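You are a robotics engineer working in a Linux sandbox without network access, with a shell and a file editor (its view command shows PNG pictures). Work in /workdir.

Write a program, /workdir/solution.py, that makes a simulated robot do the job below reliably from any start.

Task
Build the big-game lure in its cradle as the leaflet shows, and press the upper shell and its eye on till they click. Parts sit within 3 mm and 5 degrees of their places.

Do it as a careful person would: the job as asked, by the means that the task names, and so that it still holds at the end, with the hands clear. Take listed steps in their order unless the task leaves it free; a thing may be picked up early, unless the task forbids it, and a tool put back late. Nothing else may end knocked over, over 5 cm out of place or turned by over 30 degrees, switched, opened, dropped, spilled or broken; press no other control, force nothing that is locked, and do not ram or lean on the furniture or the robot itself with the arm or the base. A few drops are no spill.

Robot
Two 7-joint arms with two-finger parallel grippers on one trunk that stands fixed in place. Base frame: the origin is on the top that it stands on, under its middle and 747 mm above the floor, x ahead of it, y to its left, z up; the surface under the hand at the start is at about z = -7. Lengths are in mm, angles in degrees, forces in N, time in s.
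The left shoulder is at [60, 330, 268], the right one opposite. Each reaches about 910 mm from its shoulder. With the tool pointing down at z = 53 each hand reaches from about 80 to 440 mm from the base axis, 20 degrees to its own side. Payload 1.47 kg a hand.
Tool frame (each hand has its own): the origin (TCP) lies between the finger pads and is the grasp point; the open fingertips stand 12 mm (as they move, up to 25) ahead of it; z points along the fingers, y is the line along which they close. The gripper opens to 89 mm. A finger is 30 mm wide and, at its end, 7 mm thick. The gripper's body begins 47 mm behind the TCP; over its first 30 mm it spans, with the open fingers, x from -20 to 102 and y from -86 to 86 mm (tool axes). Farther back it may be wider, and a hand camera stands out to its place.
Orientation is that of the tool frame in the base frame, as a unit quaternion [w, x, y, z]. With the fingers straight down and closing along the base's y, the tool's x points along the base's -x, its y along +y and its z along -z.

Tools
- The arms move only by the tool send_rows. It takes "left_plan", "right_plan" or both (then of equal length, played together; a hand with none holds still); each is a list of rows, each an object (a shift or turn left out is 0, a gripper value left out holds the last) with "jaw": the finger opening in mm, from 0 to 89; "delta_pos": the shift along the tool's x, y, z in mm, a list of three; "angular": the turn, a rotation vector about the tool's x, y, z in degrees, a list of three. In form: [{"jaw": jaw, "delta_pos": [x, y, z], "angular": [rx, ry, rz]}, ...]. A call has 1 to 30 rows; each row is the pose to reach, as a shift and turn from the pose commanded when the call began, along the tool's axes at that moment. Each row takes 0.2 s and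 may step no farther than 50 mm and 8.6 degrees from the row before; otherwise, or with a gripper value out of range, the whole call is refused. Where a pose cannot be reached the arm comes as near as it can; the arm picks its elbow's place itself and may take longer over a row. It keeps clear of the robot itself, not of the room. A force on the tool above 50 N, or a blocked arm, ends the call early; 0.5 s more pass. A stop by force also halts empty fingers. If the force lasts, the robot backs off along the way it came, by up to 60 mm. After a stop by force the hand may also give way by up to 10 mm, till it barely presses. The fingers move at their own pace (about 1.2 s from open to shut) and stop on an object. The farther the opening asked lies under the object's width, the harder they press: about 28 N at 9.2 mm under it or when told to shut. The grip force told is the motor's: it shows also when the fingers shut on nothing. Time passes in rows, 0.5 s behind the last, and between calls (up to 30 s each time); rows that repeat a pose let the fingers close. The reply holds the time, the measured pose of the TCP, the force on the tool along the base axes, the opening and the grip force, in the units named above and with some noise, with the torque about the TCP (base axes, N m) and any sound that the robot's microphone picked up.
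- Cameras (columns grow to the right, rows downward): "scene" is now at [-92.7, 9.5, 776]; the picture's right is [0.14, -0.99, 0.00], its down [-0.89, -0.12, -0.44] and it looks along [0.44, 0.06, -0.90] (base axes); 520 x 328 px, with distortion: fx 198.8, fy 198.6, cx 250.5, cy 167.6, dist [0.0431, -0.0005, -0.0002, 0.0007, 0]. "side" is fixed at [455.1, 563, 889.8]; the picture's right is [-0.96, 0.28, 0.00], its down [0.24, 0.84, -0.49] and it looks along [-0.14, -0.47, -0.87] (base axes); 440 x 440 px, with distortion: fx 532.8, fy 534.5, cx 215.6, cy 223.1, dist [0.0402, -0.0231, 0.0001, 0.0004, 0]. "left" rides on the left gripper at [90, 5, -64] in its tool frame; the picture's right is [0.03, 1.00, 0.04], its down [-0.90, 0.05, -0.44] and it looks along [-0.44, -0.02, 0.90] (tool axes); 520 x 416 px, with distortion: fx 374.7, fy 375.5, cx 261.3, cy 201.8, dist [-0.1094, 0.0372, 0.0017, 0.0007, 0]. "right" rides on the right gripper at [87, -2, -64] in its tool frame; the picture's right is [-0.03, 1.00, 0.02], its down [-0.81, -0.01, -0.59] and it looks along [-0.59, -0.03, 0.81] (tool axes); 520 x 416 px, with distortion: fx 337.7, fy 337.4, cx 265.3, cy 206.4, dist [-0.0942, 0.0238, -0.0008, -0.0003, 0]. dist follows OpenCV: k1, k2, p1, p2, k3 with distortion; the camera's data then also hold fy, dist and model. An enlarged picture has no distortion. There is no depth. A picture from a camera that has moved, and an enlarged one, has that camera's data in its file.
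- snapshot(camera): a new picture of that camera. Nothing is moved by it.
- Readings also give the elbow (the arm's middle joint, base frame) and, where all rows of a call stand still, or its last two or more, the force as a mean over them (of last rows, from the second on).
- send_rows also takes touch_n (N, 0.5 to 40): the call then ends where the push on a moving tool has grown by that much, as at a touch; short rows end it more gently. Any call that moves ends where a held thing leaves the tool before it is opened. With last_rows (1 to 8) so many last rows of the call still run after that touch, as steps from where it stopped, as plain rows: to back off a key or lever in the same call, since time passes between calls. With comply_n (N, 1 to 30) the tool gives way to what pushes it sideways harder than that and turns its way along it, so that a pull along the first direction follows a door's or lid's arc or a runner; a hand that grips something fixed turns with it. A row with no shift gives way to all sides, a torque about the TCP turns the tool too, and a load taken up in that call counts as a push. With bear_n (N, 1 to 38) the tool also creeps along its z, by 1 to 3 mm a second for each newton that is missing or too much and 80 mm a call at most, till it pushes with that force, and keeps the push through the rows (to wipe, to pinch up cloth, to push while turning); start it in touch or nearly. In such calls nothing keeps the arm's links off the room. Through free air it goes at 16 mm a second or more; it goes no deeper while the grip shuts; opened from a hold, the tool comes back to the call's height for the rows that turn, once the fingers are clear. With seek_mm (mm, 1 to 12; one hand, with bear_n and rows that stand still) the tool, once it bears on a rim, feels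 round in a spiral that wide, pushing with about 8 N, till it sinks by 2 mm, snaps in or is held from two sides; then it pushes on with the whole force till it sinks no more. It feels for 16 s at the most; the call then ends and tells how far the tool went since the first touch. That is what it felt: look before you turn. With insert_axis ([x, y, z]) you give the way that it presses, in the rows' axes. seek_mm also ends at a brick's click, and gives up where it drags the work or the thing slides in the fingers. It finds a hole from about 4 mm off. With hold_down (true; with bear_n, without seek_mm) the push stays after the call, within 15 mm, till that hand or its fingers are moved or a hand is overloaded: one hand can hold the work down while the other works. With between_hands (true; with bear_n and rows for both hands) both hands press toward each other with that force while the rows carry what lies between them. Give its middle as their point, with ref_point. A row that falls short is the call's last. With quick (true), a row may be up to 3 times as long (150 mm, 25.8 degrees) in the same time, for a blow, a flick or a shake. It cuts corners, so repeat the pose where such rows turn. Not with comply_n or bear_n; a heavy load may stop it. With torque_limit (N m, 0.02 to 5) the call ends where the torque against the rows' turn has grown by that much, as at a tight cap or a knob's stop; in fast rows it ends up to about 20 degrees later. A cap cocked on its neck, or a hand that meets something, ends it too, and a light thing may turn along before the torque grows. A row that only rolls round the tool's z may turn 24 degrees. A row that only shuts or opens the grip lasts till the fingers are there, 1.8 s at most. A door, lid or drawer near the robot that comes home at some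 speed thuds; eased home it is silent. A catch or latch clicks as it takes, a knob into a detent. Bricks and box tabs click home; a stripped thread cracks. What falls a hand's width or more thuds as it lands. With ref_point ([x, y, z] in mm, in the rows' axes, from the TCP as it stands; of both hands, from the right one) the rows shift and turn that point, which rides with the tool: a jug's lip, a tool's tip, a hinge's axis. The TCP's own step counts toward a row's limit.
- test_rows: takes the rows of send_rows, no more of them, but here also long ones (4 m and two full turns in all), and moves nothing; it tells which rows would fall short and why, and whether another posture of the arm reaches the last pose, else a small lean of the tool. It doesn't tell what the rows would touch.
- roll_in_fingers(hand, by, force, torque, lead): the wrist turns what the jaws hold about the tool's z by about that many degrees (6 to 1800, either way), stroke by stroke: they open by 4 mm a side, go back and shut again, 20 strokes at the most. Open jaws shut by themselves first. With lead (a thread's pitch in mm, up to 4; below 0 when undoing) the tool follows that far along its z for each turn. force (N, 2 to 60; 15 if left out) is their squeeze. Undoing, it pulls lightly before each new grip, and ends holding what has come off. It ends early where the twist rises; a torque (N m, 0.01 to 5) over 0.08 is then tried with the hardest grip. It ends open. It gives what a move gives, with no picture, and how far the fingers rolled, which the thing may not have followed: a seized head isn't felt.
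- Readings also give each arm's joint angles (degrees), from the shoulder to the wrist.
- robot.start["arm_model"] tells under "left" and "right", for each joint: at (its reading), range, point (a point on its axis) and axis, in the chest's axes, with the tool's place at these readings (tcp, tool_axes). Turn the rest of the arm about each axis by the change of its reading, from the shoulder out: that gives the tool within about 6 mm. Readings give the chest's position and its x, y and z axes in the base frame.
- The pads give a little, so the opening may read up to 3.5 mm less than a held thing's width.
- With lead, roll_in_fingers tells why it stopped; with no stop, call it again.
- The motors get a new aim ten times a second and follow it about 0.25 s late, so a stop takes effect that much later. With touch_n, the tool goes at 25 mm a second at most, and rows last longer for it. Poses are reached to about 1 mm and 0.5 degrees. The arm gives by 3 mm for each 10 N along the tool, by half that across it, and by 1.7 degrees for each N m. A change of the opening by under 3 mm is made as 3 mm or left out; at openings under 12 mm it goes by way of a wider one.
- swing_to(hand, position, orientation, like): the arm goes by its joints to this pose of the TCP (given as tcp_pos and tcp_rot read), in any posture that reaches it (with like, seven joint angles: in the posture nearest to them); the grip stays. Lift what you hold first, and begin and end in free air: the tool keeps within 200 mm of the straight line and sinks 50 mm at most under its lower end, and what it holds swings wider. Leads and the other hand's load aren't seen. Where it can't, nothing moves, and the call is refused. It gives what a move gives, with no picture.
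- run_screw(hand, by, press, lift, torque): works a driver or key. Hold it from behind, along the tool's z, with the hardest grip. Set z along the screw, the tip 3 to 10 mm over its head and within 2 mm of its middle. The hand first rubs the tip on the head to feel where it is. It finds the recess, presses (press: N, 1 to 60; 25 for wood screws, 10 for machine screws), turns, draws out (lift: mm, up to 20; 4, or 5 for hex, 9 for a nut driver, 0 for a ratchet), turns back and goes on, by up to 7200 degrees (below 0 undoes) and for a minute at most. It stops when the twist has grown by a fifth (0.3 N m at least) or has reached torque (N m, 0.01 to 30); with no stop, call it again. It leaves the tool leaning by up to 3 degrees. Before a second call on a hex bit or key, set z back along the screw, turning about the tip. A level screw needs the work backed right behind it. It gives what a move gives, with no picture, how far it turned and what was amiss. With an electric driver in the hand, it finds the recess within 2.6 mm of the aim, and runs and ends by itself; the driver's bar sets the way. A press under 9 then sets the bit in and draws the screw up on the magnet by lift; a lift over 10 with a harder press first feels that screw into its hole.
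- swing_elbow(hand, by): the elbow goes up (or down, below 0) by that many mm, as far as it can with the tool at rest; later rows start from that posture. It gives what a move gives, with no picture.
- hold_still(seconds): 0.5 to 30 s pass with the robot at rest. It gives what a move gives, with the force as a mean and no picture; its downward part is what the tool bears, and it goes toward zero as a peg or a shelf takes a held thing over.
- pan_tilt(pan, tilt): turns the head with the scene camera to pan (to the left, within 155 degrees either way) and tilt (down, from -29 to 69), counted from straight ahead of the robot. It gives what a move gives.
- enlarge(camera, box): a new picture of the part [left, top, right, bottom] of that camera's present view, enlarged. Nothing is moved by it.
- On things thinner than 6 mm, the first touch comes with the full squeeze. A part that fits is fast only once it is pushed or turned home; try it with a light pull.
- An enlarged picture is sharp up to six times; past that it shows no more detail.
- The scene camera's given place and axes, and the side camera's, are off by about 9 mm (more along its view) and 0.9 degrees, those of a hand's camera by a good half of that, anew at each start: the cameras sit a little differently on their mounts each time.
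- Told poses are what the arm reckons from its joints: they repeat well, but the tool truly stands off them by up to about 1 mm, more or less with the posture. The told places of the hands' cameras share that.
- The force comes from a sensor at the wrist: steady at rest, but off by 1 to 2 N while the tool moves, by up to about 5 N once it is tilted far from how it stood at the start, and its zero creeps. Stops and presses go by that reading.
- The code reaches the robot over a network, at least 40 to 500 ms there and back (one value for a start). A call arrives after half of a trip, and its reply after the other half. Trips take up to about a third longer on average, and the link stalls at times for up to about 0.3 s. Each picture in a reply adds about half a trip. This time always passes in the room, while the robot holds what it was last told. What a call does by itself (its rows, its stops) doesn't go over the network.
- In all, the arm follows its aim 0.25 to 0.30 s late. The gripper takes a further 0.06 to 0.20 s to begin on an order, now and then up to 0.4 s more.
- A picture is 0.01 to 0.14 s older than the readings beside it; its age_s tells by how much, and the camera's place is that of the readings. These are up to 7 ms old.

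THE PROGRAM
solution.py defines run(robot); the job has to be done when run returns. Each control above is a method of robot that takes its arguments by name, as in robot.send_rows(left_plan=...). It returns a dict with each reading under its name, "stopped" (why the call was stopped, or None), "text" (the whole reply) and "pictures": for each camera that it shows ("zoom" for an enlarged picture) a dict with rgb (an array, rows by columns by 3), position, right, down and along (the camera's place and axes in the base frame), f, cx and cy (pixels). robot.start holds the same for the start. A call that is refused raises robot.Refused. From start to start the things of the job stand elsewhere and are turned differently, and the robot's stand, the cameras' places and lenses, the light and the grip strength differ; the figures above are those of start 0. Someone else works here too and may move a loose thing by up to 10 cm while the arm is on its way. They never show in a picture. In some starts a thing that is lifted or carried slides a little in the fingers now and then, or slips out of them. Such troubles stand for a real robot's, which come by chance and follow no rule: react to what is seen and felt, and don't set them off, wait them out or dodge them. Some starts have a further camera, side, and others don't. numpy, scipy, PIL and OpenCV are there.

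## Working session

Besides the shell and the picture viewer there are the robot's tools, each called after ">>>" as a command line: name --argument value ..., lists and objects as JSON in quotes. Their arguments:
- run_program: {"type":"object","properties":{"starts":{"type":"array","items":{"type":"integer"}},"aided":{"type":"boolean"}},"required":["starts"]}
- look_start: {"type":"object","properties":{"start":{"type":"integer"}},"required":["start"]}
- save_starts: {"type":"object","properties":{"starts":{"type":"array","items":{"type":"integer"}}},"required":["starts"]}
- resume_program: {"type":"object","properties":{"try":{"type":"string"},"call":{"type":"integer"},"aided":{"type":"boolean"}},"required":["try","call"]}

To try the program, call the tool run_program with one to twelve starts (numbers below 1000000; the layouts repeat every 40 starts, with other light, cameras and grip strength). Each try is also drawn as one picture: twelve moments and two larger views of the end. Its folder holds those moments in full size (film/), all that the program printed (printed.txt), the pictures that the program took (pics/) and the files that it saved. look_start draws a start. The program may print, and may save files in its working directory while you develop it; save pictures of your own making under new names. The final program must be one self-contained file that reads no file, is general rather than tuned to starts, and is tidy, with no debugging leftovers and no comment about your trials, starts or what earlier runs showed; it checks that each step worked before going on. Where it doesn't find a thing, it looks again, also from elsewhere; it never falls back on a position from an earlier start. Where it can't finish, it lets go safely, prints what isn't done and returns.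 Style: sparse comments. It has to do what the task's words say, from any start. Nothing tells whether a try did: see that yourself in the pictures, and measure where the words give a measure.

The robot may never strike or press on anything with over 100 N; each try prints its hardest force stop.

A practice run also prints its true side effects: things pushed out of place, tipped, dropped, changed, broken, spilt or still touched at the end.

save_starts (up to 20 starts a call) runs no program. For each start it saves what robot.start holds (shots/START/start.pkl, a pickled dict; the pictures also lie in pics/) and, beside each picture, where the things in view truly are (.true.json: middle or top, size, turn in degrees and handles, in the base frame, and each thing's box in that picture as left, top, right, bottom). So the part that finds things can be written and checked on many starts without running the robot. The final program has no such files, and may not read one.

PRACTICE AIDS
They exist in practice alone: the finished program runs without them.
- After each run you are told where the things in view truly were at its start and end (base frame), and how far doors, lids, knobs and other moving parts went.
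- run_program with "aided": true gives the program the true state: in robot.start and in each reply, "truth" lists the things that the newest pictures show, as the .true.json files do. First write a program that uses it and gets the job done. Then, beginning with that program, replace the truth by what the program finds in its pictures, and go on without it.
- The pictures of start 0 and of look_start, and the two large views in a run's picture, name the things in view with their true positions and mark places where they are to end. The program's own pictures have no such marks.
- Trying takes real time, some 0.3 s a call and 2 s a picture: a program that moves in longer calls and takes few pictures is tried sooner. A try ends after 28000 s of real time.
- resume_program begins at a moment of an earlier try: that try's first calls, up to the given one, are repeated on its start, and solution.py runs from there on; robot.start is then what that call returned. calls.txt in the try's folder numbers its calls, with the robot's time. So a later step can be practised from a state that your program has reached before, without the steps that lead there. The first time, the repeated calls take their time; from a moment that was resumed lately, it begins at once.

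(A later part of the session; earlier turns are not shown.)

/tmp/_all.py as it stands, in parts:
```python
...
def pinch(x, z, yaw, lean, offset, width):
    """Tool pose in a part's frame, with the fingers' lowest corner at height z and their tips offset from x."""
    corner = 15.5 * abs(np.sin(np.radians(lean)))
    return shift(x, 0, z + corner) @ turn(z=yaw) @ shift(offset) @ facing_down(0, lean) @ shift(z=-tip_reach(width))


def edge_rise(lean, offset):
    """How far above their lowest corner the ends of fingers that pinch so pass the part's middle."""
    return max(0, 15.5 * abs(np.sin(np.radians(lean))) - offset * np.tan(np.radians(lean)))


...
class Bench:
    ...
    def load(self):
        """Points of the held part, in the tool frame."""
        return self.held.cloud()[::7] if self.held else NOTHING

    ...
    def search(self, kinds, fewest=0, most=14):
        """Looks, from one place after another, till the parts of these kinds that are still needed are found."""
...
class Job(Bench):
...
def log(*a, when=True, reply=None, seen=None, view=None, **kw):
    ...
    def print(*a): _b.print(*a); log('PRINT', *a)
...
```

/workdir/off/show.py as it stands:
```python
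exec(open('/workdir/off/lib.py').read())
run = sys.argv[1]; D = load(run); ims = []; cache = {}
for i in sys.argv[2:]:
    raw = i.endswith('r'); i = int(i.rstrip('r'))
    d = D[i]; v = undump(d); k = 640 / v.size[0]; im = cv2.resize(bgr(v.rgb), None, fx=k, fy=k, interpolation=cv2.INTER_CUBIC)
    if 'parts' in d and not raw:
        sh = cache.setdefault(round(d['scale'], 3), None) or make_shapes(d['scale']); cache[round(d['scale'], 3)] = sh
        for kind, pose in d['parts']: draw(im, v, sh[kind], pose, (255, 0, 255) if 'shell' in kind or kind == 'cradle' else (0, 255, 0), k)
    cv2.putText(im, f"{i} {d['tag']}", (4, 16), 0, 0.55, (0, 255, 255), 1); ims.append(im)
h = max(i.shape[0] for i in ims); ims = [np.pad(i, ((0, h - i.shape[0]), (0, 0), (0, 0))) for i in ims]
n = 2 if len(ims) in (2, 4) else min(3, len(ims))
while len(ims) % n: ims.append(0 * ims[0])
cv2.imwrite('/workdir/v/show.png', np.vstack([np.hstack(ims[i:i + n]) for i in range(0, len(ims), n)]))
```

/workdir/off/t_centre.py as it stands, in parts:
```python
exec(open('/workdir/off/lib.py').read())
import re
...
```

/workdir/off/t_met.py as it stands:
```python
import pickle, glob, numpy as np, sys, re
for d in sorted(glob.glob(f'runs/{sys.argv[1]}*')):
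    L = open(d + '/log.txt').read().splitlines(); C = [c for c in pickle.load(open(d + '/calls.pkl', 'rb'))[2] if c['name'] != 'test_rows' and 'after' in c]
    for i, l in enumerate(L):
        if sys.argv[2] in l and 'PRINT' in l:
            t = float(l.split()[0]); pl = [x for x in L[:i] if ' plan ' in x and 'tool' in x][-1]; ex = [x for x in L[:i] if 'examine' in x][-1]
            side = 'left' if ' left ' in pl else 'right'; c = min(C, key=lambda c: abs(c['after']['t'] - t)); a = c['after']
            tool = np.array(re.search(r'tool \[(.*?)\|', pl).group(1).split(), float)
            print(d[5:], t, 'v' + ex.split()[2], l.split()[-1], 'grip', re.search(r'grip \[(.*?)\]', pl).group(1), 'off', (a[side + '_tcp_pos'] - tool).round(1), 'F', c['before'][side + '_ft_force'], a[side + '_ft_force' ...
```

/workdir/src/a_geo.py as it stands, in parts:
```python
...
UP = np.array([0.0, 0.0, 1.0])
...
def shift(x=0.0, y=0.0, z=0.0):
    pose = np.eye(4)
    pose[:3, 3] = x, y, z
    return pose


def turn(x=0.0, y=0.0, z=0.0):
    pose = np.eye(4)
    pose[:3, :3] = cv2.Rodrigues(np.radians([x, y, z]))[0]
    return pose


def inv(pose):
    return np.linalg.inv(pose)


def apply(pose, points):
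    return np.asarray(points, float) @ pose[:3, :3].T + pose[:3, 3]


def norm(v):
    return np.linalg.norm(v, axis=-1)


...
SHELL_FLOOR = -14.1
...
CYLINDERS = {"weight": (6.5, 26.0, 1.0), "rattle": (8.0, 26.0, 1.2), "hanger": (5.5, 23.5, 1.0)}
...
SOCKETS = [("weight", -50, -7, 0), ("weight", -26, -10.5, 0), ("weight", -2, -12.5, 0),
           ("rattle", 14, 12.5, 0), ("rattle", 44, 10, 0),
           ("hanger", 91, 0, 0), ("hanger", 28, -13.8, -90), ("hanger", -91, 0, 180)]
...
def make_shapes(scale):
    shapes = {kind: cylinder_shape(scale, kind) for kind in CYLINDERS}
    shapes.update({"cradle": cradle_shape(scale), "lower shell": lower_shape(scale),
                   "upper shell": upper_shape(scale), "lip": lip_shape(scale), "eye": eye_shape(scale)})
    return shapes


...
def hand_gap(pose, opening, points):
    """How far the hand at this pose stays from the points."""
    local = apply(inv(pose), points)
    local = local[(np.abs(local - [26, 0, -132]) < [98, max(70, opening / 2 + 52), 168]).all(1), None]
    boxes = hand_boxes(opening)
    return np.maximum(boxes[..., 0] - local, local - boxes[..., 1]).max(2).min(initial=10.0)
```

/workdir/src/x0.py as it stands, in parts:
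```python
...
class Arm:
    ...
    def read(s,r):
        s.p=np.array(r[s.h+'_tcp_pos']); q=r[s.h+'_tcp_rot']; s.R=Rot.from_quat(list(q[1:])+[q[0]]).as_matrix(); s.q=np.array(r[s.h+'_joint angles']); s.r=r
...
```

```bash
cd /workdir && grep "examine\|loose" runs/033_start295/log.txt | awk '$1>480' | head -24 | cut -c1-150; echo; grep -A60 "DROP hanger" runs/033_start281/log.txt | grep "examine\|loose\|PRINT\|plan" | cut -c1-150 | head -50
```

```text
495 loose [('eye', 265, -367, 16), ('han', 307, -289, 19), ('lip', 364, -307, 20), ('han', 272, -196, 18), ('rat', 396, -161, 13), ('han', 302, -313, 
527 loose [('eye', 261, -366, 13), ('rat', 396, -161, 13), ('han', 271, -196, 19), ('lip', 361, -304, 21), ('rat', 320, -157, 11), ('han', 306, -289, 
556 loose [('eye', 264, -363, 15), ('han', 273, -194, 19), ('han', 307, -287, 18), ('han', 303, -311, 19), ('rat', 398, -162, 14), ('lip', 363, -300, 
590 loose [('rat', 319, -157, 12), ('rat', 395, -161, 12), ('eye', 263, -368, 16), ('han', 300, -313, 18), ('han', 306, -289, 19), ('han', 270, -197, 
625 loose [('eye', 265, -365, 16), ('lip', 364, -304, 21), ('han', 302, -312, 18), ('han', 272, -194, 18), ('han', 307, -288, 19), ('rat', 395, -163, 
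641 loose [('rat', 318, -157, 11), ('han', 267, -198, 17), ('rat', 393, -161, 12), ('weiL', 273, 36, 27), ('eye', 265, -365, 16), ('lip', 364, -304, 2
662   view 35 examine weight 0.47 [284.44 38.88 23.97|9.4 -29.6 -11.2] moved [4.31 2.28 9.19] foot 24.12
666 loose [('rat', 317, -157, 12), ('han', 268, -198, 18), ('rat', 393, -161, 12), ('weiL', 273, 35, 28), ('eye', 265, -365, 16), ('lip', 364, -304, 2
682   view 37 examine weight 0.41 [283.84 37.81 20.56|1.3 -34.9 8.9] moved [2.72 0.92 4.21] foot 20.35
687 loose [('rat', 317, -157, 11), ('han', 267, -199, 17), ('rat', 393, -161, 12), ('eye', 265, -365, 16), ('lip', 364, -304, 21), ('han', 302, -312, 
706 loose [('rat', 316, -158, 9), ('han', 267, -200, 16), ('rat', 392, -160, 11), ('eye', 265, -365, 16), ('lip', 364, -304, 21), ('han', 302, -312, 1
724 loose [('rat', 396, -161, 13), ('eye', 260, -369, 13), ('rat', 320, -157, 12), ('lip', 361, -306, 22), ('han', 300, -313, 18), ('han', 306, -288, 
747 loose [('rat', 392, -162, 11), ('weiL', 274, 35, 29), ('eye', 260, -369, 13), ('rat', 320, -157, 12), ('lip', 361, -306, 22), ('han', 300, -313, 1
767   view 42 examine weight 0.42 [282.86 37.24 20.24|0.4 -31.8 9.0] moved [1.54 1.13 2.99] foot 20.30
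773 loose [('rat', 393, -161, 12), ('rat', 317, -158, 12), ('han', 267, -198, 16), ('weiL', 275, 35, 30), ('eye', 260, -369, 13), ('lip', 361, -306, 2
800   view 44 examine weight 0.47 [282.57 34.89 17.84|1.8 -35.3 2.2] moved [-0.04 -0.85 -0.5 ] foot 17.59
805 loose [('rat', 318, -157, 12), ('rat', 393, -161, 11), ('han', 268, -197, 18), ('eye', 260, -369, 13), ('lip', 361, -306, 22), ('han', 300, -313, 
821 loose [('rat', 391, -160, 11), ('rat', 316, -156, 11), ('han', 267, -199, 16), ('weiL', 273, 35, 28), ('eye', 260, -369, 13), ('lip', 361, -306, 2
842   view 47 examine weight 0.46 [274.79 37.25 20.41|-0.1 -6.8 -8.2] moved [-0.12  2.43  6.56] foot 22.86
846 loose [('rat', 317, -157, 11), ('han', 268, -198, 17), ('rat', 393, -161, 11), ('eye', 260, -369, 13), ('lip', 361, -306, 22), ('han', 300, -313, 
865 loose [('rat', 316, -158, 9), ('rat', 392, -161, 11), ('han', 268, -199, 16), ('eye', 260, -369, 13), ('lip', 361, -306, 22), ('han', 300, -313, 1
883 loose [('rat', 396, -161, 12), ('eye', 261, -369, 13), ('rat', 320, -157, 12), ('lip', 361, -306, 22), ('han', 306, -288, 20), ('han', 300, -313, 
912 loose [('rat', 393, -162, 11), ('weiL', 274, 35, 30), ('eye', 261, -369, 13), ('rat', 320, -157, 12), ('lip', 361, -306, 22), ('han', 306, -288, 2
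942   view 52 examine weight 0.62 [269.71 22.02 27.01|69.7 8.7 103.5] moved [ 7.95 -8.75  1.5 ] foot 24.00

1041 PRINT Trying again: DROP hanger f0.6.
1042 plan hanger at 91 mm right 0.27 tool [344.67 -37.87 73.08|-177.1 -1.3 167.1] grip [0.00 0.00 40.99|180.0 0.0 0.0] put [227.42 142.87 58.44|180.0 
1045   view 60 examine hanger 0.24 [335.44 -30.19 29.52|2.9 0.3 156.2] moved [-8.06  9.56 -2.64] foot 34.92
1045 PRINT Trying again: the hanger is not where it was.
1052 loose [('han', 448, -254, 16), ('hanL', 383, -278, 8), ('lip', 426, -251, 16), ('eye', 324, -300, 12), ('upp', 187, 390, 13)]
1080 loose [('han', 448, -256, 14), ('eye', 325, -302, 13), ('hanL', 382, -280, 8), ('lip', 427, -254, 17), ('upp', 187, 390, 13)]
1080 plan hanger at 91 mm right 2.58 tool [454.69 -247.94 43.59|179.9 -0.2 49.0] grip [2.85 -10.63 40.99|180.0 0.0 -75.0] put [235.42 150.42 58.44|180
1116   view 63 examine hanger 0.88 [448.16 -253.32 2.24|0.0 0.5 123.4] moved [ 0.55  2.98 -0.33] foot 7.83
1120   view 64 examine hanger 0.85 [448.56 -253.77 3.10|0.0 0.3 123.2] moved [ 0.43 -0.47  0.86] foot 8.70
1120 plan hanger at 91 mm right 3.23 tool [457.67 -247.55 44.08|179.7 0.0 33.2] grip [0.00 -11.00 40.99|180.0 0.0 -90.0] put [237.10 148.09 58.44|180.
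1164 loose [('eye', 325, -298, 13), ('hanL', 383, -277, 9), ('lip', 427, -249, 17), ('upp', 187, 390, 13)]
1195 loose [('eye', 326, -300, 13), ('hanL', 383, -279, 8), ('lip', 428, -252, 16), ('upp', 187, 390, 13)]
1195 plan hanger at 28 mm right 26.71 tool [386.53 -283.66 28.71|179.1 -2.7 -56.1] grip [-7.00 -20.81 11.75|90.0 0.0 180.0] put [266.37 196.44 40.66|1
1233   view 71 examine hanger 0.90 [393.25 -270.96 7.89|-89.5 3.1 124.3] moved [0.63 1.28 0.39] foot 8.06
1237   view 72 examine hanger 0.82 [393.46 -270.87 8.46|-89.7 3.0 124.1] moved [0.18 0.11 0.52] foot 8.61
1237 plan hanger at 28 mm right 27.90 tool [383.19 -276.48 29.29|179.7 -3.0 -55.9] grip [-0.00 -20.81 11.75|90.0 0.0 180.0] put [262.73 190.46 40.66|1
1290 loose [('eye', 325, -298, 13), ('lip', 426, -249, 15), ('upp', 187, 390, 13), ('hanL', 263, 190, 20)]
1317 loose [('eye', 326, -300, 12), ('lip', 428, -252, 16), ('upp', 187, 390, 13), ('hanL', 263, 190, 20)]
1338 plan hanger at 28 mm left 10.05 tool [282.25 178.61 42.55|180.0 10.0 -31.3] grip [-0.00 -22.70 34.59|180.0 -80.0 90.0] put [362.82 -20.15 53.68|1
1344   view 75 examine hanger 0.80 [254.66 197.64 18.73|-91.3 -11.5 -120.3] moved [ 2.04  1.21 -1.39] foot 18.11
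1349   view 76 examine hanger 0.77 [254.25 196.74 19.72|-90.2 2.5 -122.0] moved [-0.56 -1.15  1.21] foot 19.51
1349 plan hanger at 28 mm left 12.40 tool [283.14 177.54 42.26|-177.5 10.2 -31.5] grip [-0.00 -22.70 34.59|180.0 -80.0 90.0] put [362.82 -20.15 53.95|
1388 loose [('han', 370, -8, 26), ('eye', 326, -300, 12), ('lip', 428, -252, 16), ('upp', 187, 390, 13)]
1416 loose [('han', 370, -9, 26), ('eye', 326, -300, 12), ('lip', 428, -252, 16), ('upp', 187, 390, 13)]
1416 plan hanger at 28 mm left 1.95 tool [380.61 -12.00 55.18|179.7 -0.6 -18.6] grip [10.63 2.85 40.99|180.0 0.0 15.0] put [277.00 101.80 58.80|180.0 
```

```bash
cd /workdir && python3 off/show.py 033_start295 11r 35r 37 42 47 52 && cp v/show.png v/show_a.png; grep "examine hanger\|PRINT" runs/033_start281/log.txt | awk '$1>1450' | cut -c1-150
```

```text
1456   view 79 examine hanger 0.84 [370.32 -6.54 13.60|-0.3 -0.3 -31.7] moved [-0.11  2.28 -0.49] foot 18.93
1461   view 80 examine hanger 0.80 [370.30 -7.35 14.33|-0.0 -0.2 -31.9] moved [-0.05 -0.87  0.74] foot 19.68
1794   view 95 examine hanger 0.73 [268.18 59.01 22.17|-92.8 -43.5 172.7] moved [-0.74  1.83 -0.79] foot 21.27
1802   view 96 examine hanger 0.75 [269.02 58.50 23.09|-91.6 -42.9 170.7] moved [ 0.61 -0.47  1.1 ] foot 22.52
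1802 PRINT Trying again: there is no way to take the hanger.
1867   view 99 examine hanger 0.83 [268.86 58.70 22.53|-91.3 -42.0 172.2] moved [-0.57  0.04 -2.1 ] foot 22.04
1873   view 100 examine hanger 0.79 [268.76 58.53 22.26|-89.0 -42.9 170.4] moved [-0.16 -0.17  0.07] foot 22.16
1873 PRINT Trying again: there is no way to take the hanger.
2284   view 117 examine hanger 0.80 [266.39 58.96 20.74|-92.2 -52.1 173.0] moved [-2.45  1.31 -2.14] foot 20.08
2292   view 118 examine hanger 0.83 [266.30 59.03 20.27|-90.1 -52.1 170.7] moved [-0.23  0.09 -0.2 ] foot 20.13
2292 PRINT Trying again: there is no way to take the hanger.
2359   view 121 examine hanger 0.59 [261.29 39.44 17.79|30.9 -55.9 -162.5] moved [ 0.04  0.77 -0.6 ] foot 18.90
2366   view 122 examine hanger 0.43 [259.95 41.14 12.83|41.8 -59.0 -166.2] moved [-2.08  2.83 -6.1 ] foot 13.56
2366 PRINT Trying again: the hanger is not where it was.
2444   view 125 examine hanger 0.26 [272.42 47.46 16.56|-1.7 -10.5 122.3] moved [ 6.46 -3.05  1.85] foot 21.10
2444 PRINT Trying again: the hanger is not where it was.
2513   view 128 examine hanger 0.00 [269.21 57.97 23.46|-89.8 23.4 171.1] moved [0. 0. 0.] foot 16.55
2513 PRINT Trying again: the hanger is not where it was.
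2815   view 140 examine hanger 0.51 [303.63 200.17 35.80|88.8 44.2 -154.1] moved [ 3.14 -5.97  3.13] foot 22.85
2815 PRINT Trying again: the hanger is not where it was.
3074   view 151 examine hanger 0.26 [271.26 45.98 13.73|4.1 1.0 97.1] moved [ 5.72 -3.27 -1.51] foot 18.77
3074 PRINT Trying again: the hanger is not where it was.
3163   view 155 examine hanger 0.23 [342.26 -39.26 32.21|0.1 5.1 131.2] moved [12.43 -3.28  4.82] foot 37.44
3163 PRINT Trying again: the hanger is not where it was.
3242   view 158 examine hanger 0.50 [270.26 47.63 18.20|-40.1 28.5 -22.2] moved [10.65  6.59  3.18] foot 18.63
3242 PRINT Trying again: the hanger is not where it was.
4012 PRINT Giving up: no hanger is to be seen.
4025 PRINT Not done: hanger at -91 mm, lip, upper shell, eye.
```

View /workdir/v/show_a.png

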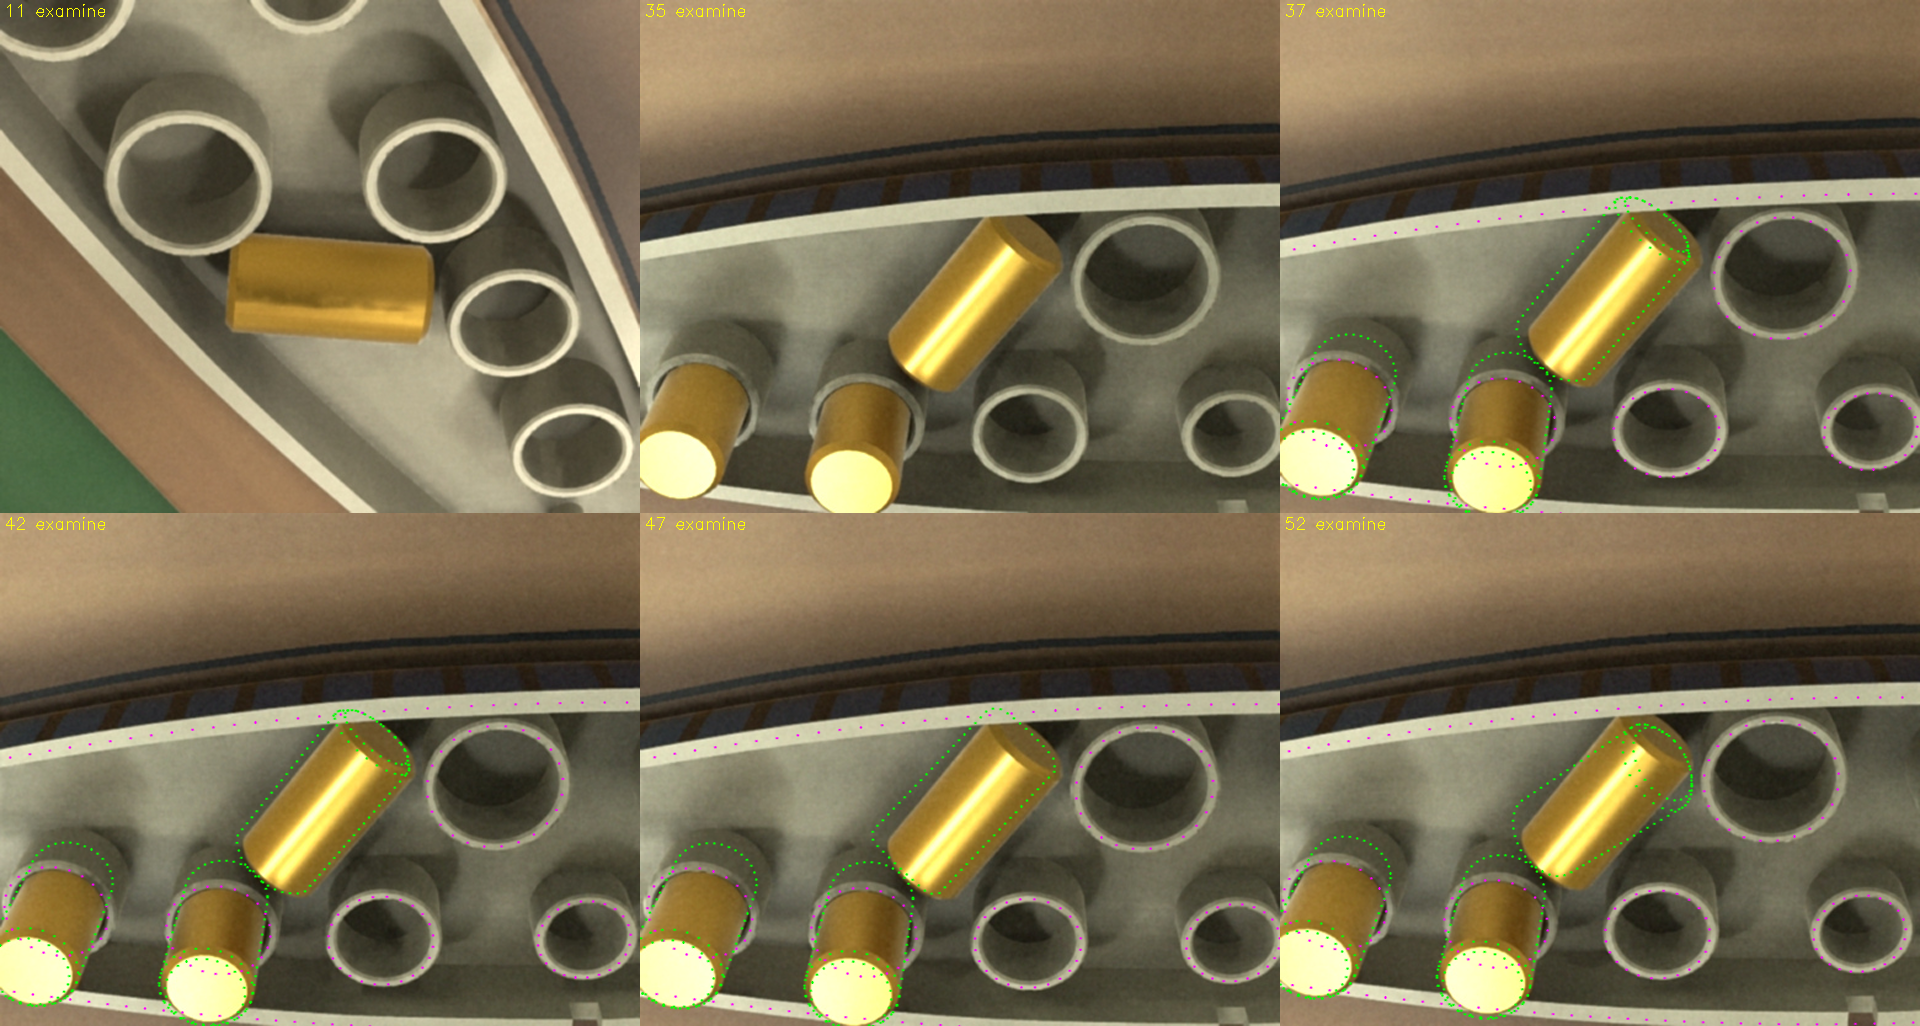

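```bash
cd /workdir && cat > off/t_slips2.py <<'E'
import pickle, glob, numpy as np, re
out=[]
for d in sorted(glob.glob('/workdir/runs/0*')):
    try: L=open(d+'/log.txt').read().splitlines(); C=[c for c in pickle.load(open(d+'/calls.pkl','rb'))[2] if c['name']!='test_rows' and 'after' in c]
    except Exception: continue
    for c in C:
        a=c['after']
        if 'left the tool' not in str(a.get('stopped')): continue
        t=a['t']; pl=[x for x in L if ' plan ' in x and 'put' in x and x.split()[0].isdigit() and float(x.split()[0])<=t]
        g=[x for x in L if ' gripped ' in x and float(x.split()[0])<=t+0.5]
        if not pl or not g: continue
        pl=pl[-1]; side='left' if ' left ' in pl else 'right'
        tool=np.array(re.search(r'tool \[(.*?)\|',pl).group(1).split(),float); put=np.array(re.search(r'put \[(.*?)\|',pl).group(1).split(),float)
        p=np.array(a[side+'_tcp_pos'])
        out.append((round(t-float(g[-1].split()[0])),pl.split()[2][:3],int(np.linalg.norm((p-tool)[:2])),int(np.linalg.norm((p-put)[:2])),int(p[2]-tool[2])))
print(len(out)); print('dt kind from-pick to-put height'); print(sorted(out))
E
python3 off/t_slips2.py; sed -n 80,104p src/a_geo.py; sed -n 146,189p src/a_geo.py; sed -n 219,248p src/a_geo.py
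```

```text
65
dt kind from-pick to-put height
[(1, 'lip', 0, 173, 54), (1, 'lip', 0, 265, 45), (1, 'lip', 0, 295, 50), (1, 'rat', 0, 192, 48), (1, 'wei', 0, 225, 21), (1, 'wei', 0, 228, 58), (1, 'wei', 0, 344, 46), (2, 'han', 0, 290, 49), (2, 'lip', 0, 196, 56), (2, 'lip', 0, 202, 44), (2, 'lip', 0, 212, 67), (2, 'lip', 0, 217, 52), (2, 'lip', 0, 262, 53), (2, 'low', 0, 255, 56), (2, 'low', 0, 299, 40), (2, 'low', 0, 300, 65), (2, 'rat', 0, 186, 38), (2, 'upp', 0, 357, 63), (2, 'wei', 0, 116, 56), (2, 'wei', 0, 253, 47), (2, 'wei', 0, 417, 66), (2, 'wei', 0, 418, 53), (2, 'wei', 1, 185, 52), (3, 'eye', 0, 279, 22), (3, 'rat', 0, 312, 76), (3, 'wei', 0, 244, 67), (3, 'wei', 0, 426, 66), (4, 'lip', 20, 51, 57), (4, 'lip', 28, 162, 70), (4, 'lip', 134, 14, 57), (4, 'lip', 160, 80, 67), (4, 'rat', 43, 163, 80), (4, 'rat', 80, 89, 66), (4, 'upp', 54, 290, 78), (4, 'upp', 170, 129, 89), (4, 'wei', 63, 259, 66), (4, 'wei', 163, 105, 81), (5, 'han', 68, 154, 67), (5, 'han', 146, 278, 67), (5, 'han', 170, 102, 66), (5, 'lip', 225, 187, 77), (6, 'eye', 105, 194, 60), (6, 'eye', 191, 176, 58), (6, 'eye', 235, 124, 58), (6, 'han', 199, 178, 66), (6, 'han', 215, 91, 66), (6, 'han', 280, 42, 66), (6, 'lip', 204, 55, 84), (6, 'lip', 303, 131, 66), (6, 'rat', 193, 116, 72), (6, 'rat', 257, 137, 65), (6, 'upp', 73, 191, 91), (7, 'eye', 348, 63, 59), (7, 'han', 89, 197, 257), (7, 'han', 285, 184, 68), (7, 'lip', 182, 130, 67), (7, 'low', 335, 124, 118), (8, 'han', 239, 111, 76), (10, 'lip', 360, 0, 93), (10, 'low', 123, 0, 58), (12, 'rat', 241, 1, 58), (13, 'han', 285, 1, 20), (31, 'eye', 280, 0, 49), (51, 'lip', 0, 367, 1), (58, 'eye', 0, 301, 0)]
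# ---------------------------------------------------------------- shapes, at nominal size

SHELL_HEIGHT = 17.0
SHELL_FLOOR = -14.1
LURE_HALVES = (105.0, 27.75)
CRADLE_HEIGHT = 20.0
CRADLE_TOP = np.array([(-135, -71), (135, 54)])
BOARD_HEIGHT = 9.0
STUD = (80.0, 3.0)
# x, half width and wall thickness along the lure's outline
OUTLINE = [(105, 0, 3.1), (103.7, 4.85, 3.0), (98.9, 10.1, 2.85), (89.5, 15.8, 2.85), (73.9, 21.55, 3.0),
           (53.2, 25.97, 3.15), (28.6, 27.75, 3.15), (-1, 27.15, 3.1), (-35.4, 23.8, 2.85),
           (-69.9, 17.86, 2.45), (-91.5, 13.3, 2.45), (-100.7, 9.7, 2.85), (-104.1, 5.3, 3.2), (-105, 0, 3.2)]
# height and inset of a shell's wall
DOME = [(0, 0), (6, 0.03), (10, 0.34), (13, 0.96), (15, 2.6), (16.4, 4.2), (17, 6.4)]
# radius, length, chamfer
CYLINDERS = {"weight": (6.5, 26.0, 1.0), "rattle": (8.0, 26.0, 1.2), "hanger": (5.5, 23.5, 1.0)}
# kind, x, y and yaw of the sockets, in the leaflet's order
SOCKETS = [("weight", -50, -7, 0), ("weight", -26, -10.5, 0), ("weight", -2, -12.5, 0),
           ("rattle", 14, 12.5, 0), ("rattle", 44, 10, 0),
           ("hanger", 91, 0, 0), ("hanger", 28, -13.8, -90), ("hanger", -91, 0, 180)]
LIP_SLOT = shift(70.06, -13.15) @ turn(z=-50.2)
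ROUND = ("weight", "rattle", "eye")
BRIGHT, DARK = 1, -1

class Solid:
    """A convex body."""

    def __init__(self, corners):
        self.corners = corners
        self.planes = np.unique(ConvexHull(corners).equations.round(5), axis=0)
        self.centre = corners.mean(0)
        self.radius = norm(corners - self.centre).max()

    def blocks(self, eye, points, grow):
        """Whether the body, grown a little, lies between the eye and each point."""
        hit = norm(np.cross(unit(points - eye), self.centre - eye)) < self.radius + 2 * abs(grow)
        rate = (points[hit] - eye) @ self.planes[:, :3].T + 1e-9
        crossing = (grow - self.planes[:, :3] @ eye - self.planes[:, 3]) / rate
        hit[hit] = np.where(rate < 0, crossing, 0).max(1) < np.where(rate > 0, crossing, 1).min(1)
        return hit

    def drape(self, line):
        top = self.planes[self.planes[:, 2] > 0.05]
        return np.c_[line, (-(line @ top[:, :2].T + top[:, 3]) / top[:, 2]).min(1)]

    def cloud(self, step):
        spans = [np.linspace(a, b, int((b - a) / step) + 2) for a, b in zip(self.corners.min(0), self.corners.max(0))]
        points = grid(*spans)
        return np.r_[points[(points @ self.planes[:, :3].T + self.planes[:, 3]).max(1) < 0.3], self.corners[::3]]


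class Shape:
    """What a part looks like: the outlines of its convex solids and the marks on it."""

    def __init__(self, scale, solids, marks, hollow=False):
        self.solids = [Solid(scale * corners) for corners in solids]
        self.marks = np.concatenate(marks)
        self.marks[:, [0, 1, 2, 9]] *= scale
        self.wire = self.marks[norm(self.marks[:, 6:9]) == 0]
        self.hollow = hollow
        points = np.concatenate([solid.corners for solid in self.solids])
        self.centre = (points.min(0) + points.max(0)) / 2
        points = np.r_[points, self.marks[:, :3]]
        self.radius = norm(points - self.centre).max()
        self.large = self.radius > 60
        self.step = 3.0 if self.large else 1.2
        self.cloud = np.concatenate([solid.cloud(self.step + 2) for solid in self.solids] + [self.marks[::2, :3]])

def cradle_shape(scale):
    spots = [(x, side * y) for x, y in ((99.7, 15.3), (-102.6, 14.35)) for side in (-1, 1)]
    pegs = [lathe([(4, 0), (4, 7.3), (1.8, 11.3)], x, y, 24) for x, y in spots]
    return Shape(scale, pegs, [mark(outline(-1.95)[0], 0.7, DARK), ring_mark(6, *STUD, 0)])


def lower_shape(scale):
    edge, wall = outline()
    middle = edge + np.cross(UP, unit(np.gradient(edge, axis=0))) * wall[:, None] / 2
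    marks = [mark(middle, (wall[1:] + wall[:-1]) / 4, BRIGHT)]
    for kind, x, y, _ in SOCKETS:
        top = -5.4 if kind == "hanger" else -3.4
        marks.append(ring_mark(CYLINDERS[kind][0] + 1.25, x, y, top, half_width=0.78, tone=BRIGHT))
    for rib in ([(-4, 2.78, -3), (4, 2.78, -3)], [(-4, -2.78, -3), (4, -2.78, -3)], [(-13, -3, -3), (-13, 3, -3)]):
        marks.append(mark(apply(LIP_SLOT, polyline(rib)), 0.82, BRIGHT))
    marks += [ring_mark(1.2, x, y, 8.15, 6) for x, y in ((-71, 2), (69, 8))]
    return Shape(scale, [np.concatenate([outline(inset, -z, 60)[0] for z, inset in DOME])], marks, hollow=True)


def upper_shape(scale):
    dome = Solid(np.concatenate([outline(inset, z, 120)[0] for z, inset in DOME]))
    lines = [([(56.73, 16.8), (53.54, 2.86), (56.72, -11.23), (62, -18.6)], 0.6),
             ([(60.86, -6.75), (63.1, -14.68), (67, -18.2)], 1.25), ([(88.07, -5.47), (96.63, -3.77)], 0.6)]
    for k in range(-6, 6):
        stripe = np.array([(-0.2, 6.88 if k % 2 else 4.06), (-3.11, 13.53), (1.39, 20.68)]) + [9.59 * k, 0]
        lines.append((stripe if k > -4 else stripe[:2], 1.2))
    marks = [mark(dome.drape(polyline(line)), half_width, DARK) for line, half_width in lines]
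    return Shape(scale, [dome.corners], marks + [ring_mark(2.05, *STUD, 20.9, 12)])
```

```bash
cd /workdir && python3 off/show.py 033_start281 96 99r 118 121r 122 151r && python3 -c "
import cv2; im=cv2.imread('v/show.png'); cv2.imwrite('v/show_b.png', cv2.resize(im,None,fx=.7,fy=.7,interpolation=cv2.INTER_AREA))"
```

```text
(no output)
```

View /workdir/v/show_b.png

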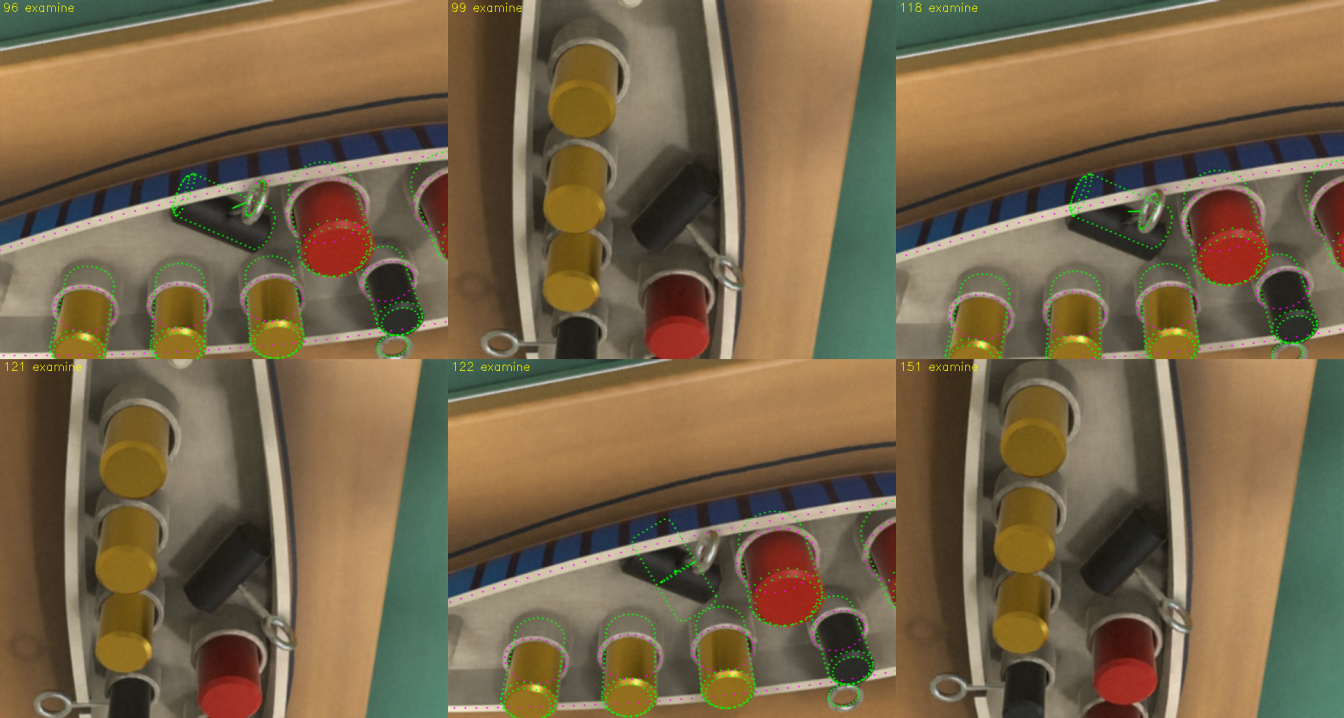

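```bash
cd /workdir && sed -n 125,135p src/a_geo.py; sed -n 249,277p src/a_geo.py; cat off/lib.py | head -20; cat > off/t_inside.py <<'E'
exec(open('/workdir/off/lib.py').read())
sh = make_shapes(1.0); rng = np.random.default_rng(0)
m = sh['lower shell'].marks
sides = np.cross(m[:, 3:6], UP) * m[:, 9:10]
walls = np.concatenate([m[:, :3] + s * sides - d * UP for s in (-1, 1) for d in (0, 2, 4, 6, 8, 10)]); walls = walls[walls[:, 2] > -13]
tree = KDTree(walls)
def built(n): return np.concatenate([np.zeros((0, 3))] + [apply(shift(x, y, SHELL_FLOOR) @ turn(z=yaw), sh[k].cloud) for k, x, y, yaw in SOCKETS[:n]])
for kind, ns in (('weight', (0, 1, 2)), ('rattle', (3, 4)), ('hanger', (5, 6, 7))):
    r, L, _ = CYLINDERS[kind]; res = []
    while len(res) < 24:
        x, y, yaw = rng.uniform(-85, 85), rng.uniform(-22, 22), rng.uniform(0, 180)
        if not (np.hypot(x / 105, y / 27) < 0.8): continue
        F = shift(x, y, SHELL_FLOOR) @ turn(z=yaw); loc = apply(inv(F), walls) - [0, 0, r]
        d = np.maximum(np.abs(loc[:, 0]) - L / 2, np.hypot(loc[:, 1], loc[:, 2]) - r).min()
        if not 0 < d < 0.6: continue
        n = rng.choice(ns); pts = np.r_[walls, built(n)]; pts = pts[norm(pts - F[:3, 3]) < 70]; best = (-9,)
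        for gy, lean, off in product((0, 90, 75, 105), range(-70, 71, 10), (-14, -11, -8, -4, 0, 4, 8, 11, 14)):
            w = 2 * r if gy == 0 else L + abs(gy - 90) / 12
            if abs(off) > 15 * np.cos(np.radians(lean)) + (8 if gy == 0 else 0.5): continue
            z = (r - 1.5 if gy == 0 else 2 * r - 4) - edge_rise(lean, off)
            if z < 0.5: continue
            best = max(best, (round(hand_gap(F @ pinch(0, z, gy, lean, off, w), w + 3, pts), 1), gy, lean, off))
        res.append(best)
    print(kind, 'feasible', np.mean([b[0] > 0 for b in res]).round(2), [tuple(map(float, b)) for b in sorted(res)[::-3]])
E
time python3 off/t_inside.py
```

```text
def mark(line, half_width=0.0, tone=0, normal=UP):
    """Rows of point, tangent, surface normal (zero for a wire), half width (zero for an edge) and tone."""
    rows = np.zeros((len(line) - 1, 11))
    rows[:, :3], rows[:, 3:6] = (line[1:] + line[:-1]) / 2, unit(line[1:] - line[:-1])
    rows[:, 6:9], rows[:, 9], rows[:, 10] = normal, half_width, tone
    return rows


def ring_mark(radius, x, y, z, count=24, **style):
    return mark(circle(radius / np.cos(np.pi / count), x, y, z, count), **style)

def cylinder_shape(scale, kind):
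    radius, length, chamfer = CYLINDERS[kind]
    face = radius - chamfer
    marks = [ring_mark(face, 0, 0, length), ring_mark(face, 0, 0, 0, normal=-UP),
             ring_mark(radius, 0, 0, length - chamfer), ring_mark(radius, 0, 0, chamfer, normal=-UP)]
    if kind == "hanger":
        marks += [ring_mark(4.15, 20.6, 0, length / 2, half_width=0.9, normal=0),
                  mark(polyline([(6, 0, length / 2), (15, 0, length / 2)], 10), 0.9, normal=0)]
    return Shape(scale, [lathe([(face, 0), (radius, chamfer), (radius, length - chamfer), (face, length)])], marks)


def lip_shape(scale):
    profile = [(21.5, 13.6), (24.8, 16.7), (43.5, 16.7), (49.3, 12.2), (52.7, 4)]
    blade = np.concatenate([grid([x], (-1.38, 1.38), (-z, z)) for x, z in profile])
    neck = grid((0, 22.3), (-1.38, 1.38), (-13.6, 13.6))
    marks = []
    for side in (-1, 1):
        marks.append(ring_mark(2.65, 0, 0, 13.6 * side, 16, normal=side * UP)[2:-2])
        marks.append(mark(polyline([(2.4, 1.45 * side, z) for z in (-13, 13)], 12), normal=(0, side, 0)))
        for y in (-1.38, 1.38):
            for start, end, z in ((3, 21.3, 13.6 * side), (25, 43.3, 16.7 * side)):
                marks.append(mark(polyline([(start, y, z), (end, y, z)], 8), normal=side * UP))
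    return Shape(scale, [blade, neck, lathe([(2.65, -13.6), (2.65, 13.6)], count=24)], marks)


def eye_shape(scale):
    body = lathe([(7.2, 0), (7.2, 3.95), (6.9, 5.65), (5.6, 7.0), (3.95, 7.4)])
    return Shape(scale, [body], [ring_mark(3.95, 0, 0, 7.4)] + [ring_mark(r, 0, 0, 0, normal=-UP) for r in (2.8, 7.2)])

import sys, pickle, json, glob, time
sys.path.insert(0, '/workdir')
import numpy as np, cv2
from mont import mont
src = ''.join(open(f).read() for f in ['/workdir/src/a_geo.py', '/workdir/src/b_vision.py', '/workdir/src/c_arm.py'] + sorted(glob.glob('/workdir/src/d_*.py')) + ['/workdir/src/dev.py'])
OFFLINE = True
open('/tmp/_all.py', 'w').write(src)
exec(compile(src, '/tmp/_all.py', 'exec'))
np.set_printoptions(suppress=True, precision=2, linewidth=200)
def undump(d):
    v = View.__new__(View); v.__dict__.update(d['state']); v.rgb = np.ascontiguousarray((d['rgb'] if 'rgb' in d else cv2.imdecode(d['jpg'], 1)[..., ::-1]).astype(np.float32))
    v.blockers = [(Solid(c), p) for c, p in d['blockers']]
    return v
def load(run):
    return pickle.load(open(glob.glob(f'/workdir/runs/{run}*/dump.pkl')[0], 'rb'))
def bgr(rgb, gain=None):
    if gain is None: gain = 1.0
    return np.ascontiguousarray(np.clip(rgb[..., ::-1] * gain, 0, 255).astype(np.uint8))
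def draw(im, view, shape, pose, colour=(0, 0, 255), k=1):
    rows = shape.seen_marks(pose, view)
weight feasible 0.38 [(2.0, 105.0, 60.0, 8.0), (1.1, 105.0, 60.0, 8.0), (1.0, 105.0, 60.0, 8.0), (-0.1, 90.0, 60.0, 8.0), (-0.4, 90.0, 60.0, 8.0), (-0.5, 0.0, 50.0, 11.0), (-0.8, 105.0, 20.0, 14.0), (-1.4, 105.0, 10.0, 14.0)]
rattle feasible 0.58 [(2.5, 105.0, 60.0, 8.0), (1.8, 105.0, -20.0, -14.0), (1.4, 105.0, 60.0, 8.0), (1.2, 90.0, 20.0, 14.0), (0.4, 75.0, 10.0, 14.0), (-0.5, 75.0, 10.0, 14.0), (-1.8, 105.0, -10.0, -14.0), (-2.0, 75.0, 10.0, 14.0)]
hanger feasible 0.0 [(-0.5, 0.0, -60.0, -14.0), (-1.5, 75.0, 10.0, -14.0), (-1.9, 105.0, -40.0, -11.0), (-2.3, 105.0, 60.0, 8.0), (-2.5, 0.0, -60.0, -8.0), (-2.7, 0.0, 30.0, 14.0), (-3.0, 90.0, 0.0, 14.0), (-3.3, 105.0, 40.0, 11.0)]
real	0m39.699s
user	0m39.312s
sys	0m0.106s
```

```bash
cd /workdir && python3 off/t_met.py 033 "met something" | cut -c1-200; grep -A400 "DROP eye" runs/033_start260/log.txt | grep "examine\|gripped" | cut -c1-130 | awk 'NR%2==0 || /gripped/' | head -24
```

```text
033_start260 1041.0 v66 hanger. grip 3.46 -24.94 10.90|-90.0 0.0 -20.0 off [-0.2 -0.4 12.7] F [-0.2, 1.1, 1.4] [-0.3, 2.1, 2.5] op 38.0 stopped in row 12  15
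033_start260 1748.0 v118 eye. grip -21.77 0.00 14.00|180.0 -90.0 0.0 off [0.9 0.1 6.9] F [0.1, -0.7, 0.1] [-0.6, -1.0, 1.6] op 28.8 stopped in row 14  15
033_start260 1789.0 v121 eye. grip -21.77 0.00 14.00|180.0 -90.0 0.0 off [0.4 0.4 7.3] F [-0.5, -0.7, 0.0] [0.0, -0.6, 0.2] op 29.5 stopped in row 13  15
033_start260 1849.0 v124 eye. grip -21.77 0.00 14.00|180.0 -90.0 0.0 off [-0.4 -0.6  7. ] F [0.0, -0.4, 0.6] [-1.2, -0.8, 2.6] op 29.5 stopped in row 14  15
033_start260 1913.0 v127 eye. grip -24.08 -0.00 9.43|0.0 -80.0 180.0 off [ 0.5 -0.4  4.4] F [0.3, -0.7, 1.0] [0.2, -0.7, 2.3] op 28.8 stopped in row 15  15
033_start260 1987.0 v130 eye. grip -21.77 0.00 14.00|180.0 -90.0 0.0 off [-0.1  0.5  7. ] F [0.3, -0.9, 1.0] [0.1, -1.1, 1.9] op 29.2 stopped in row 14  15
033_start260 2055.0 v133 eye. grip -24.08 -0.00 9.43|0.0 -80.0 180.0 off [ 1.1 -0.2  4.3] F [-0.4, -0.7, 1.0] [0.0, -1.2, 1.0] op 30.1 stopped in row 15  15
033_start260 2125.0 v136 eye. grip -24.08 -0.00 9.43|0.0 -80.0 180.0 off [ 0.3 -0.1  5. ] F [-0.2, -0.9, 0.6] [-0.2, -1.3, 1.3] op 29.2 stopped in row 15  15
033_start260 2218.0 v140 eye. grip -21.77 0.00 14.00|180.0 -90.0 0.0 off [ 0.3 -0.3  7.1] F [-0.2, -1.1, 0.3] [-0.7, -1.0, 1.2] op 28.8 stopped in row 14  15
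1740   view 118 examine eye 0.82 [284.35 -291.37 10.88|91.0 0.1 135.2] moved [-1.13  0.91 -2.41] foot 8.59
1778   view 121 examine eye 0.82 [284.67 -291.10 10.75|90.6 -0.5 134.9] moved [-0.73  0.59 -1.51] foot 8.47
1827   view 124 examine eye 0.82 [284.92 -290.60 10.74|90.8 -0.5 135.0] moved [-1.15  0.83 -2.06] foot 8.46
1891   view 127 examine eye 0.82 [285.59 -289.36 10.59|90.6 -0.2 135.1] moved [-1.39  1.15 -2.73] foot 8.32
1964   view 130 examine eye 0.80 [285.94 -288.60 10.71|91.0 -0.1 134.8] moved [-1.35  0.91 -2.17] foot 8.42
2034   view 133 examine eye 0.83 [286.52 -288.14 10.66|90.7 -0.4 134.9] moved [-0.78  0.8  -1.95] foot 8.37
2104   view 136 examine eye 0.81 [286.70 -287.70 10.47|90.9 -0.2 134.8] moved [-1.01  0.81 -2.  ] foot 8.18
2174   view 139 examine eye 0.70 [286.93 -287.32 10.75|87.3 -0.1 134.2] moved [-0.59  1.15 -1.78] foot 8.50
2261   view 142 examine eye 0.88 [287.83 -287.57 12.35|93.6 0.3 136.6] moved [0.55 0.51 1.71] foot 9.94
2290 gripped 13.10 13.36 from 29.36 off [-0.17 -0.27 -0.32|-0.3 -0.3 -0.2] [ 0.2 -0.6 -0.3]
2322   view 145 examine eye 0.91 [248.13 143.55 52.35|62.7 89.6 131.2] moved [-0.12 -0.01 -0.72] foot 49.93
2332 gripped 13.10 13.36 from 29.36 off [-0.42 -0.20 0.06|-0.2 0.3 0.1] [0.  0.8 0.2]
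2353   view 146 examine eye 0.98 [221.62 143.32 45.46|0.7 -0.7 0.9] moved [ 0.04  0.13 -0.65] foot 49.61
2370 gripped 13.10 13.36 from 29.36 off [0.08 0.16 -0.54|-0.1 -0.1 -0.0] [0.4 0.9 0.3]
```

```bash
cd /workdir && python3 off/show.py 033_start260 65 66 117 118 141 142 && python3 -c "
import cv2; im=cv2.imread('v/show.png'); cv2.imwrite('v/show_b.png', cv2.resize(im,None,fx=.7,fy=.7,interpolation=cv2.INTER_AREA))"; grep " plan eye" runs/033_start260/log.txt | awk '$1>1700 && $1<2300' | cut -c1-130 | awk 'NR%2==0'
```

```text
1740 plan eye right 14.11 tool [294.50 -281.17 32.39|180.0 1.0 45.2] grip [-21.77 0.00 14.00|180.0 -90.0 0.0] put [243.00 146.51 7
1778 plan eye right 27.11 tool [294.75 -281.05 32.37|180.0 0.6 44.9] grip [-21.77 0.00 14.00|180.0 -90.0 0.0] put [243.00 146.51 7
1827 plan eye right 40.15 tool [295.02 -280.49 32.33|-180.0 0.8 45.0] grip [-21.77 0.00 14.00|180.0 -90.0 0.0] put [243.00 146.51 
1891 plan eye right 51.42 tool [292.44 -282.50 34.57|180.0 -9.4 45.1] grip [-24.08 -0.00 9.43|0.0 -80.0 180.0] put [240.74 146.16 
1964 plan eye right 63.29 tool [296.16 -278.47 32.22|180.0 1.0 44.8] grip [-21.77 0.00 14.00|180.0 -90.0 0.0] put [243.00 146.51 7
2034 plan eye right 74.06 tool [293.42 -281.26 34.61|180.0 -9.3 44.9] grip [-24.08 -0.00 9.43|0.0 -80.0 180.0] put [240.74 146.16 
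2104 plan eye right 86.97 tool [293.67 -280.78 34.40|180.0 -9.1 44.8] grip [-24.08 -0.00 9.43|0.0 -80.0 180.0] put [240.74 146.16 
2174 plan eye right 99.83 tool [296.23 -278.30 33.15|180.0 -2.7 44.1] grip [-21.77 0.00 14.00|180.0 -90.0 0.0] put [243.00 146.51 
2223 plan eye right 107.91 tool [287.76 -287.53 34.27|180.0 21.8 46.0] grip [-23.74 0.00 -0.03|180.0 -70.0 -0.0] put [247.79 144.2
```

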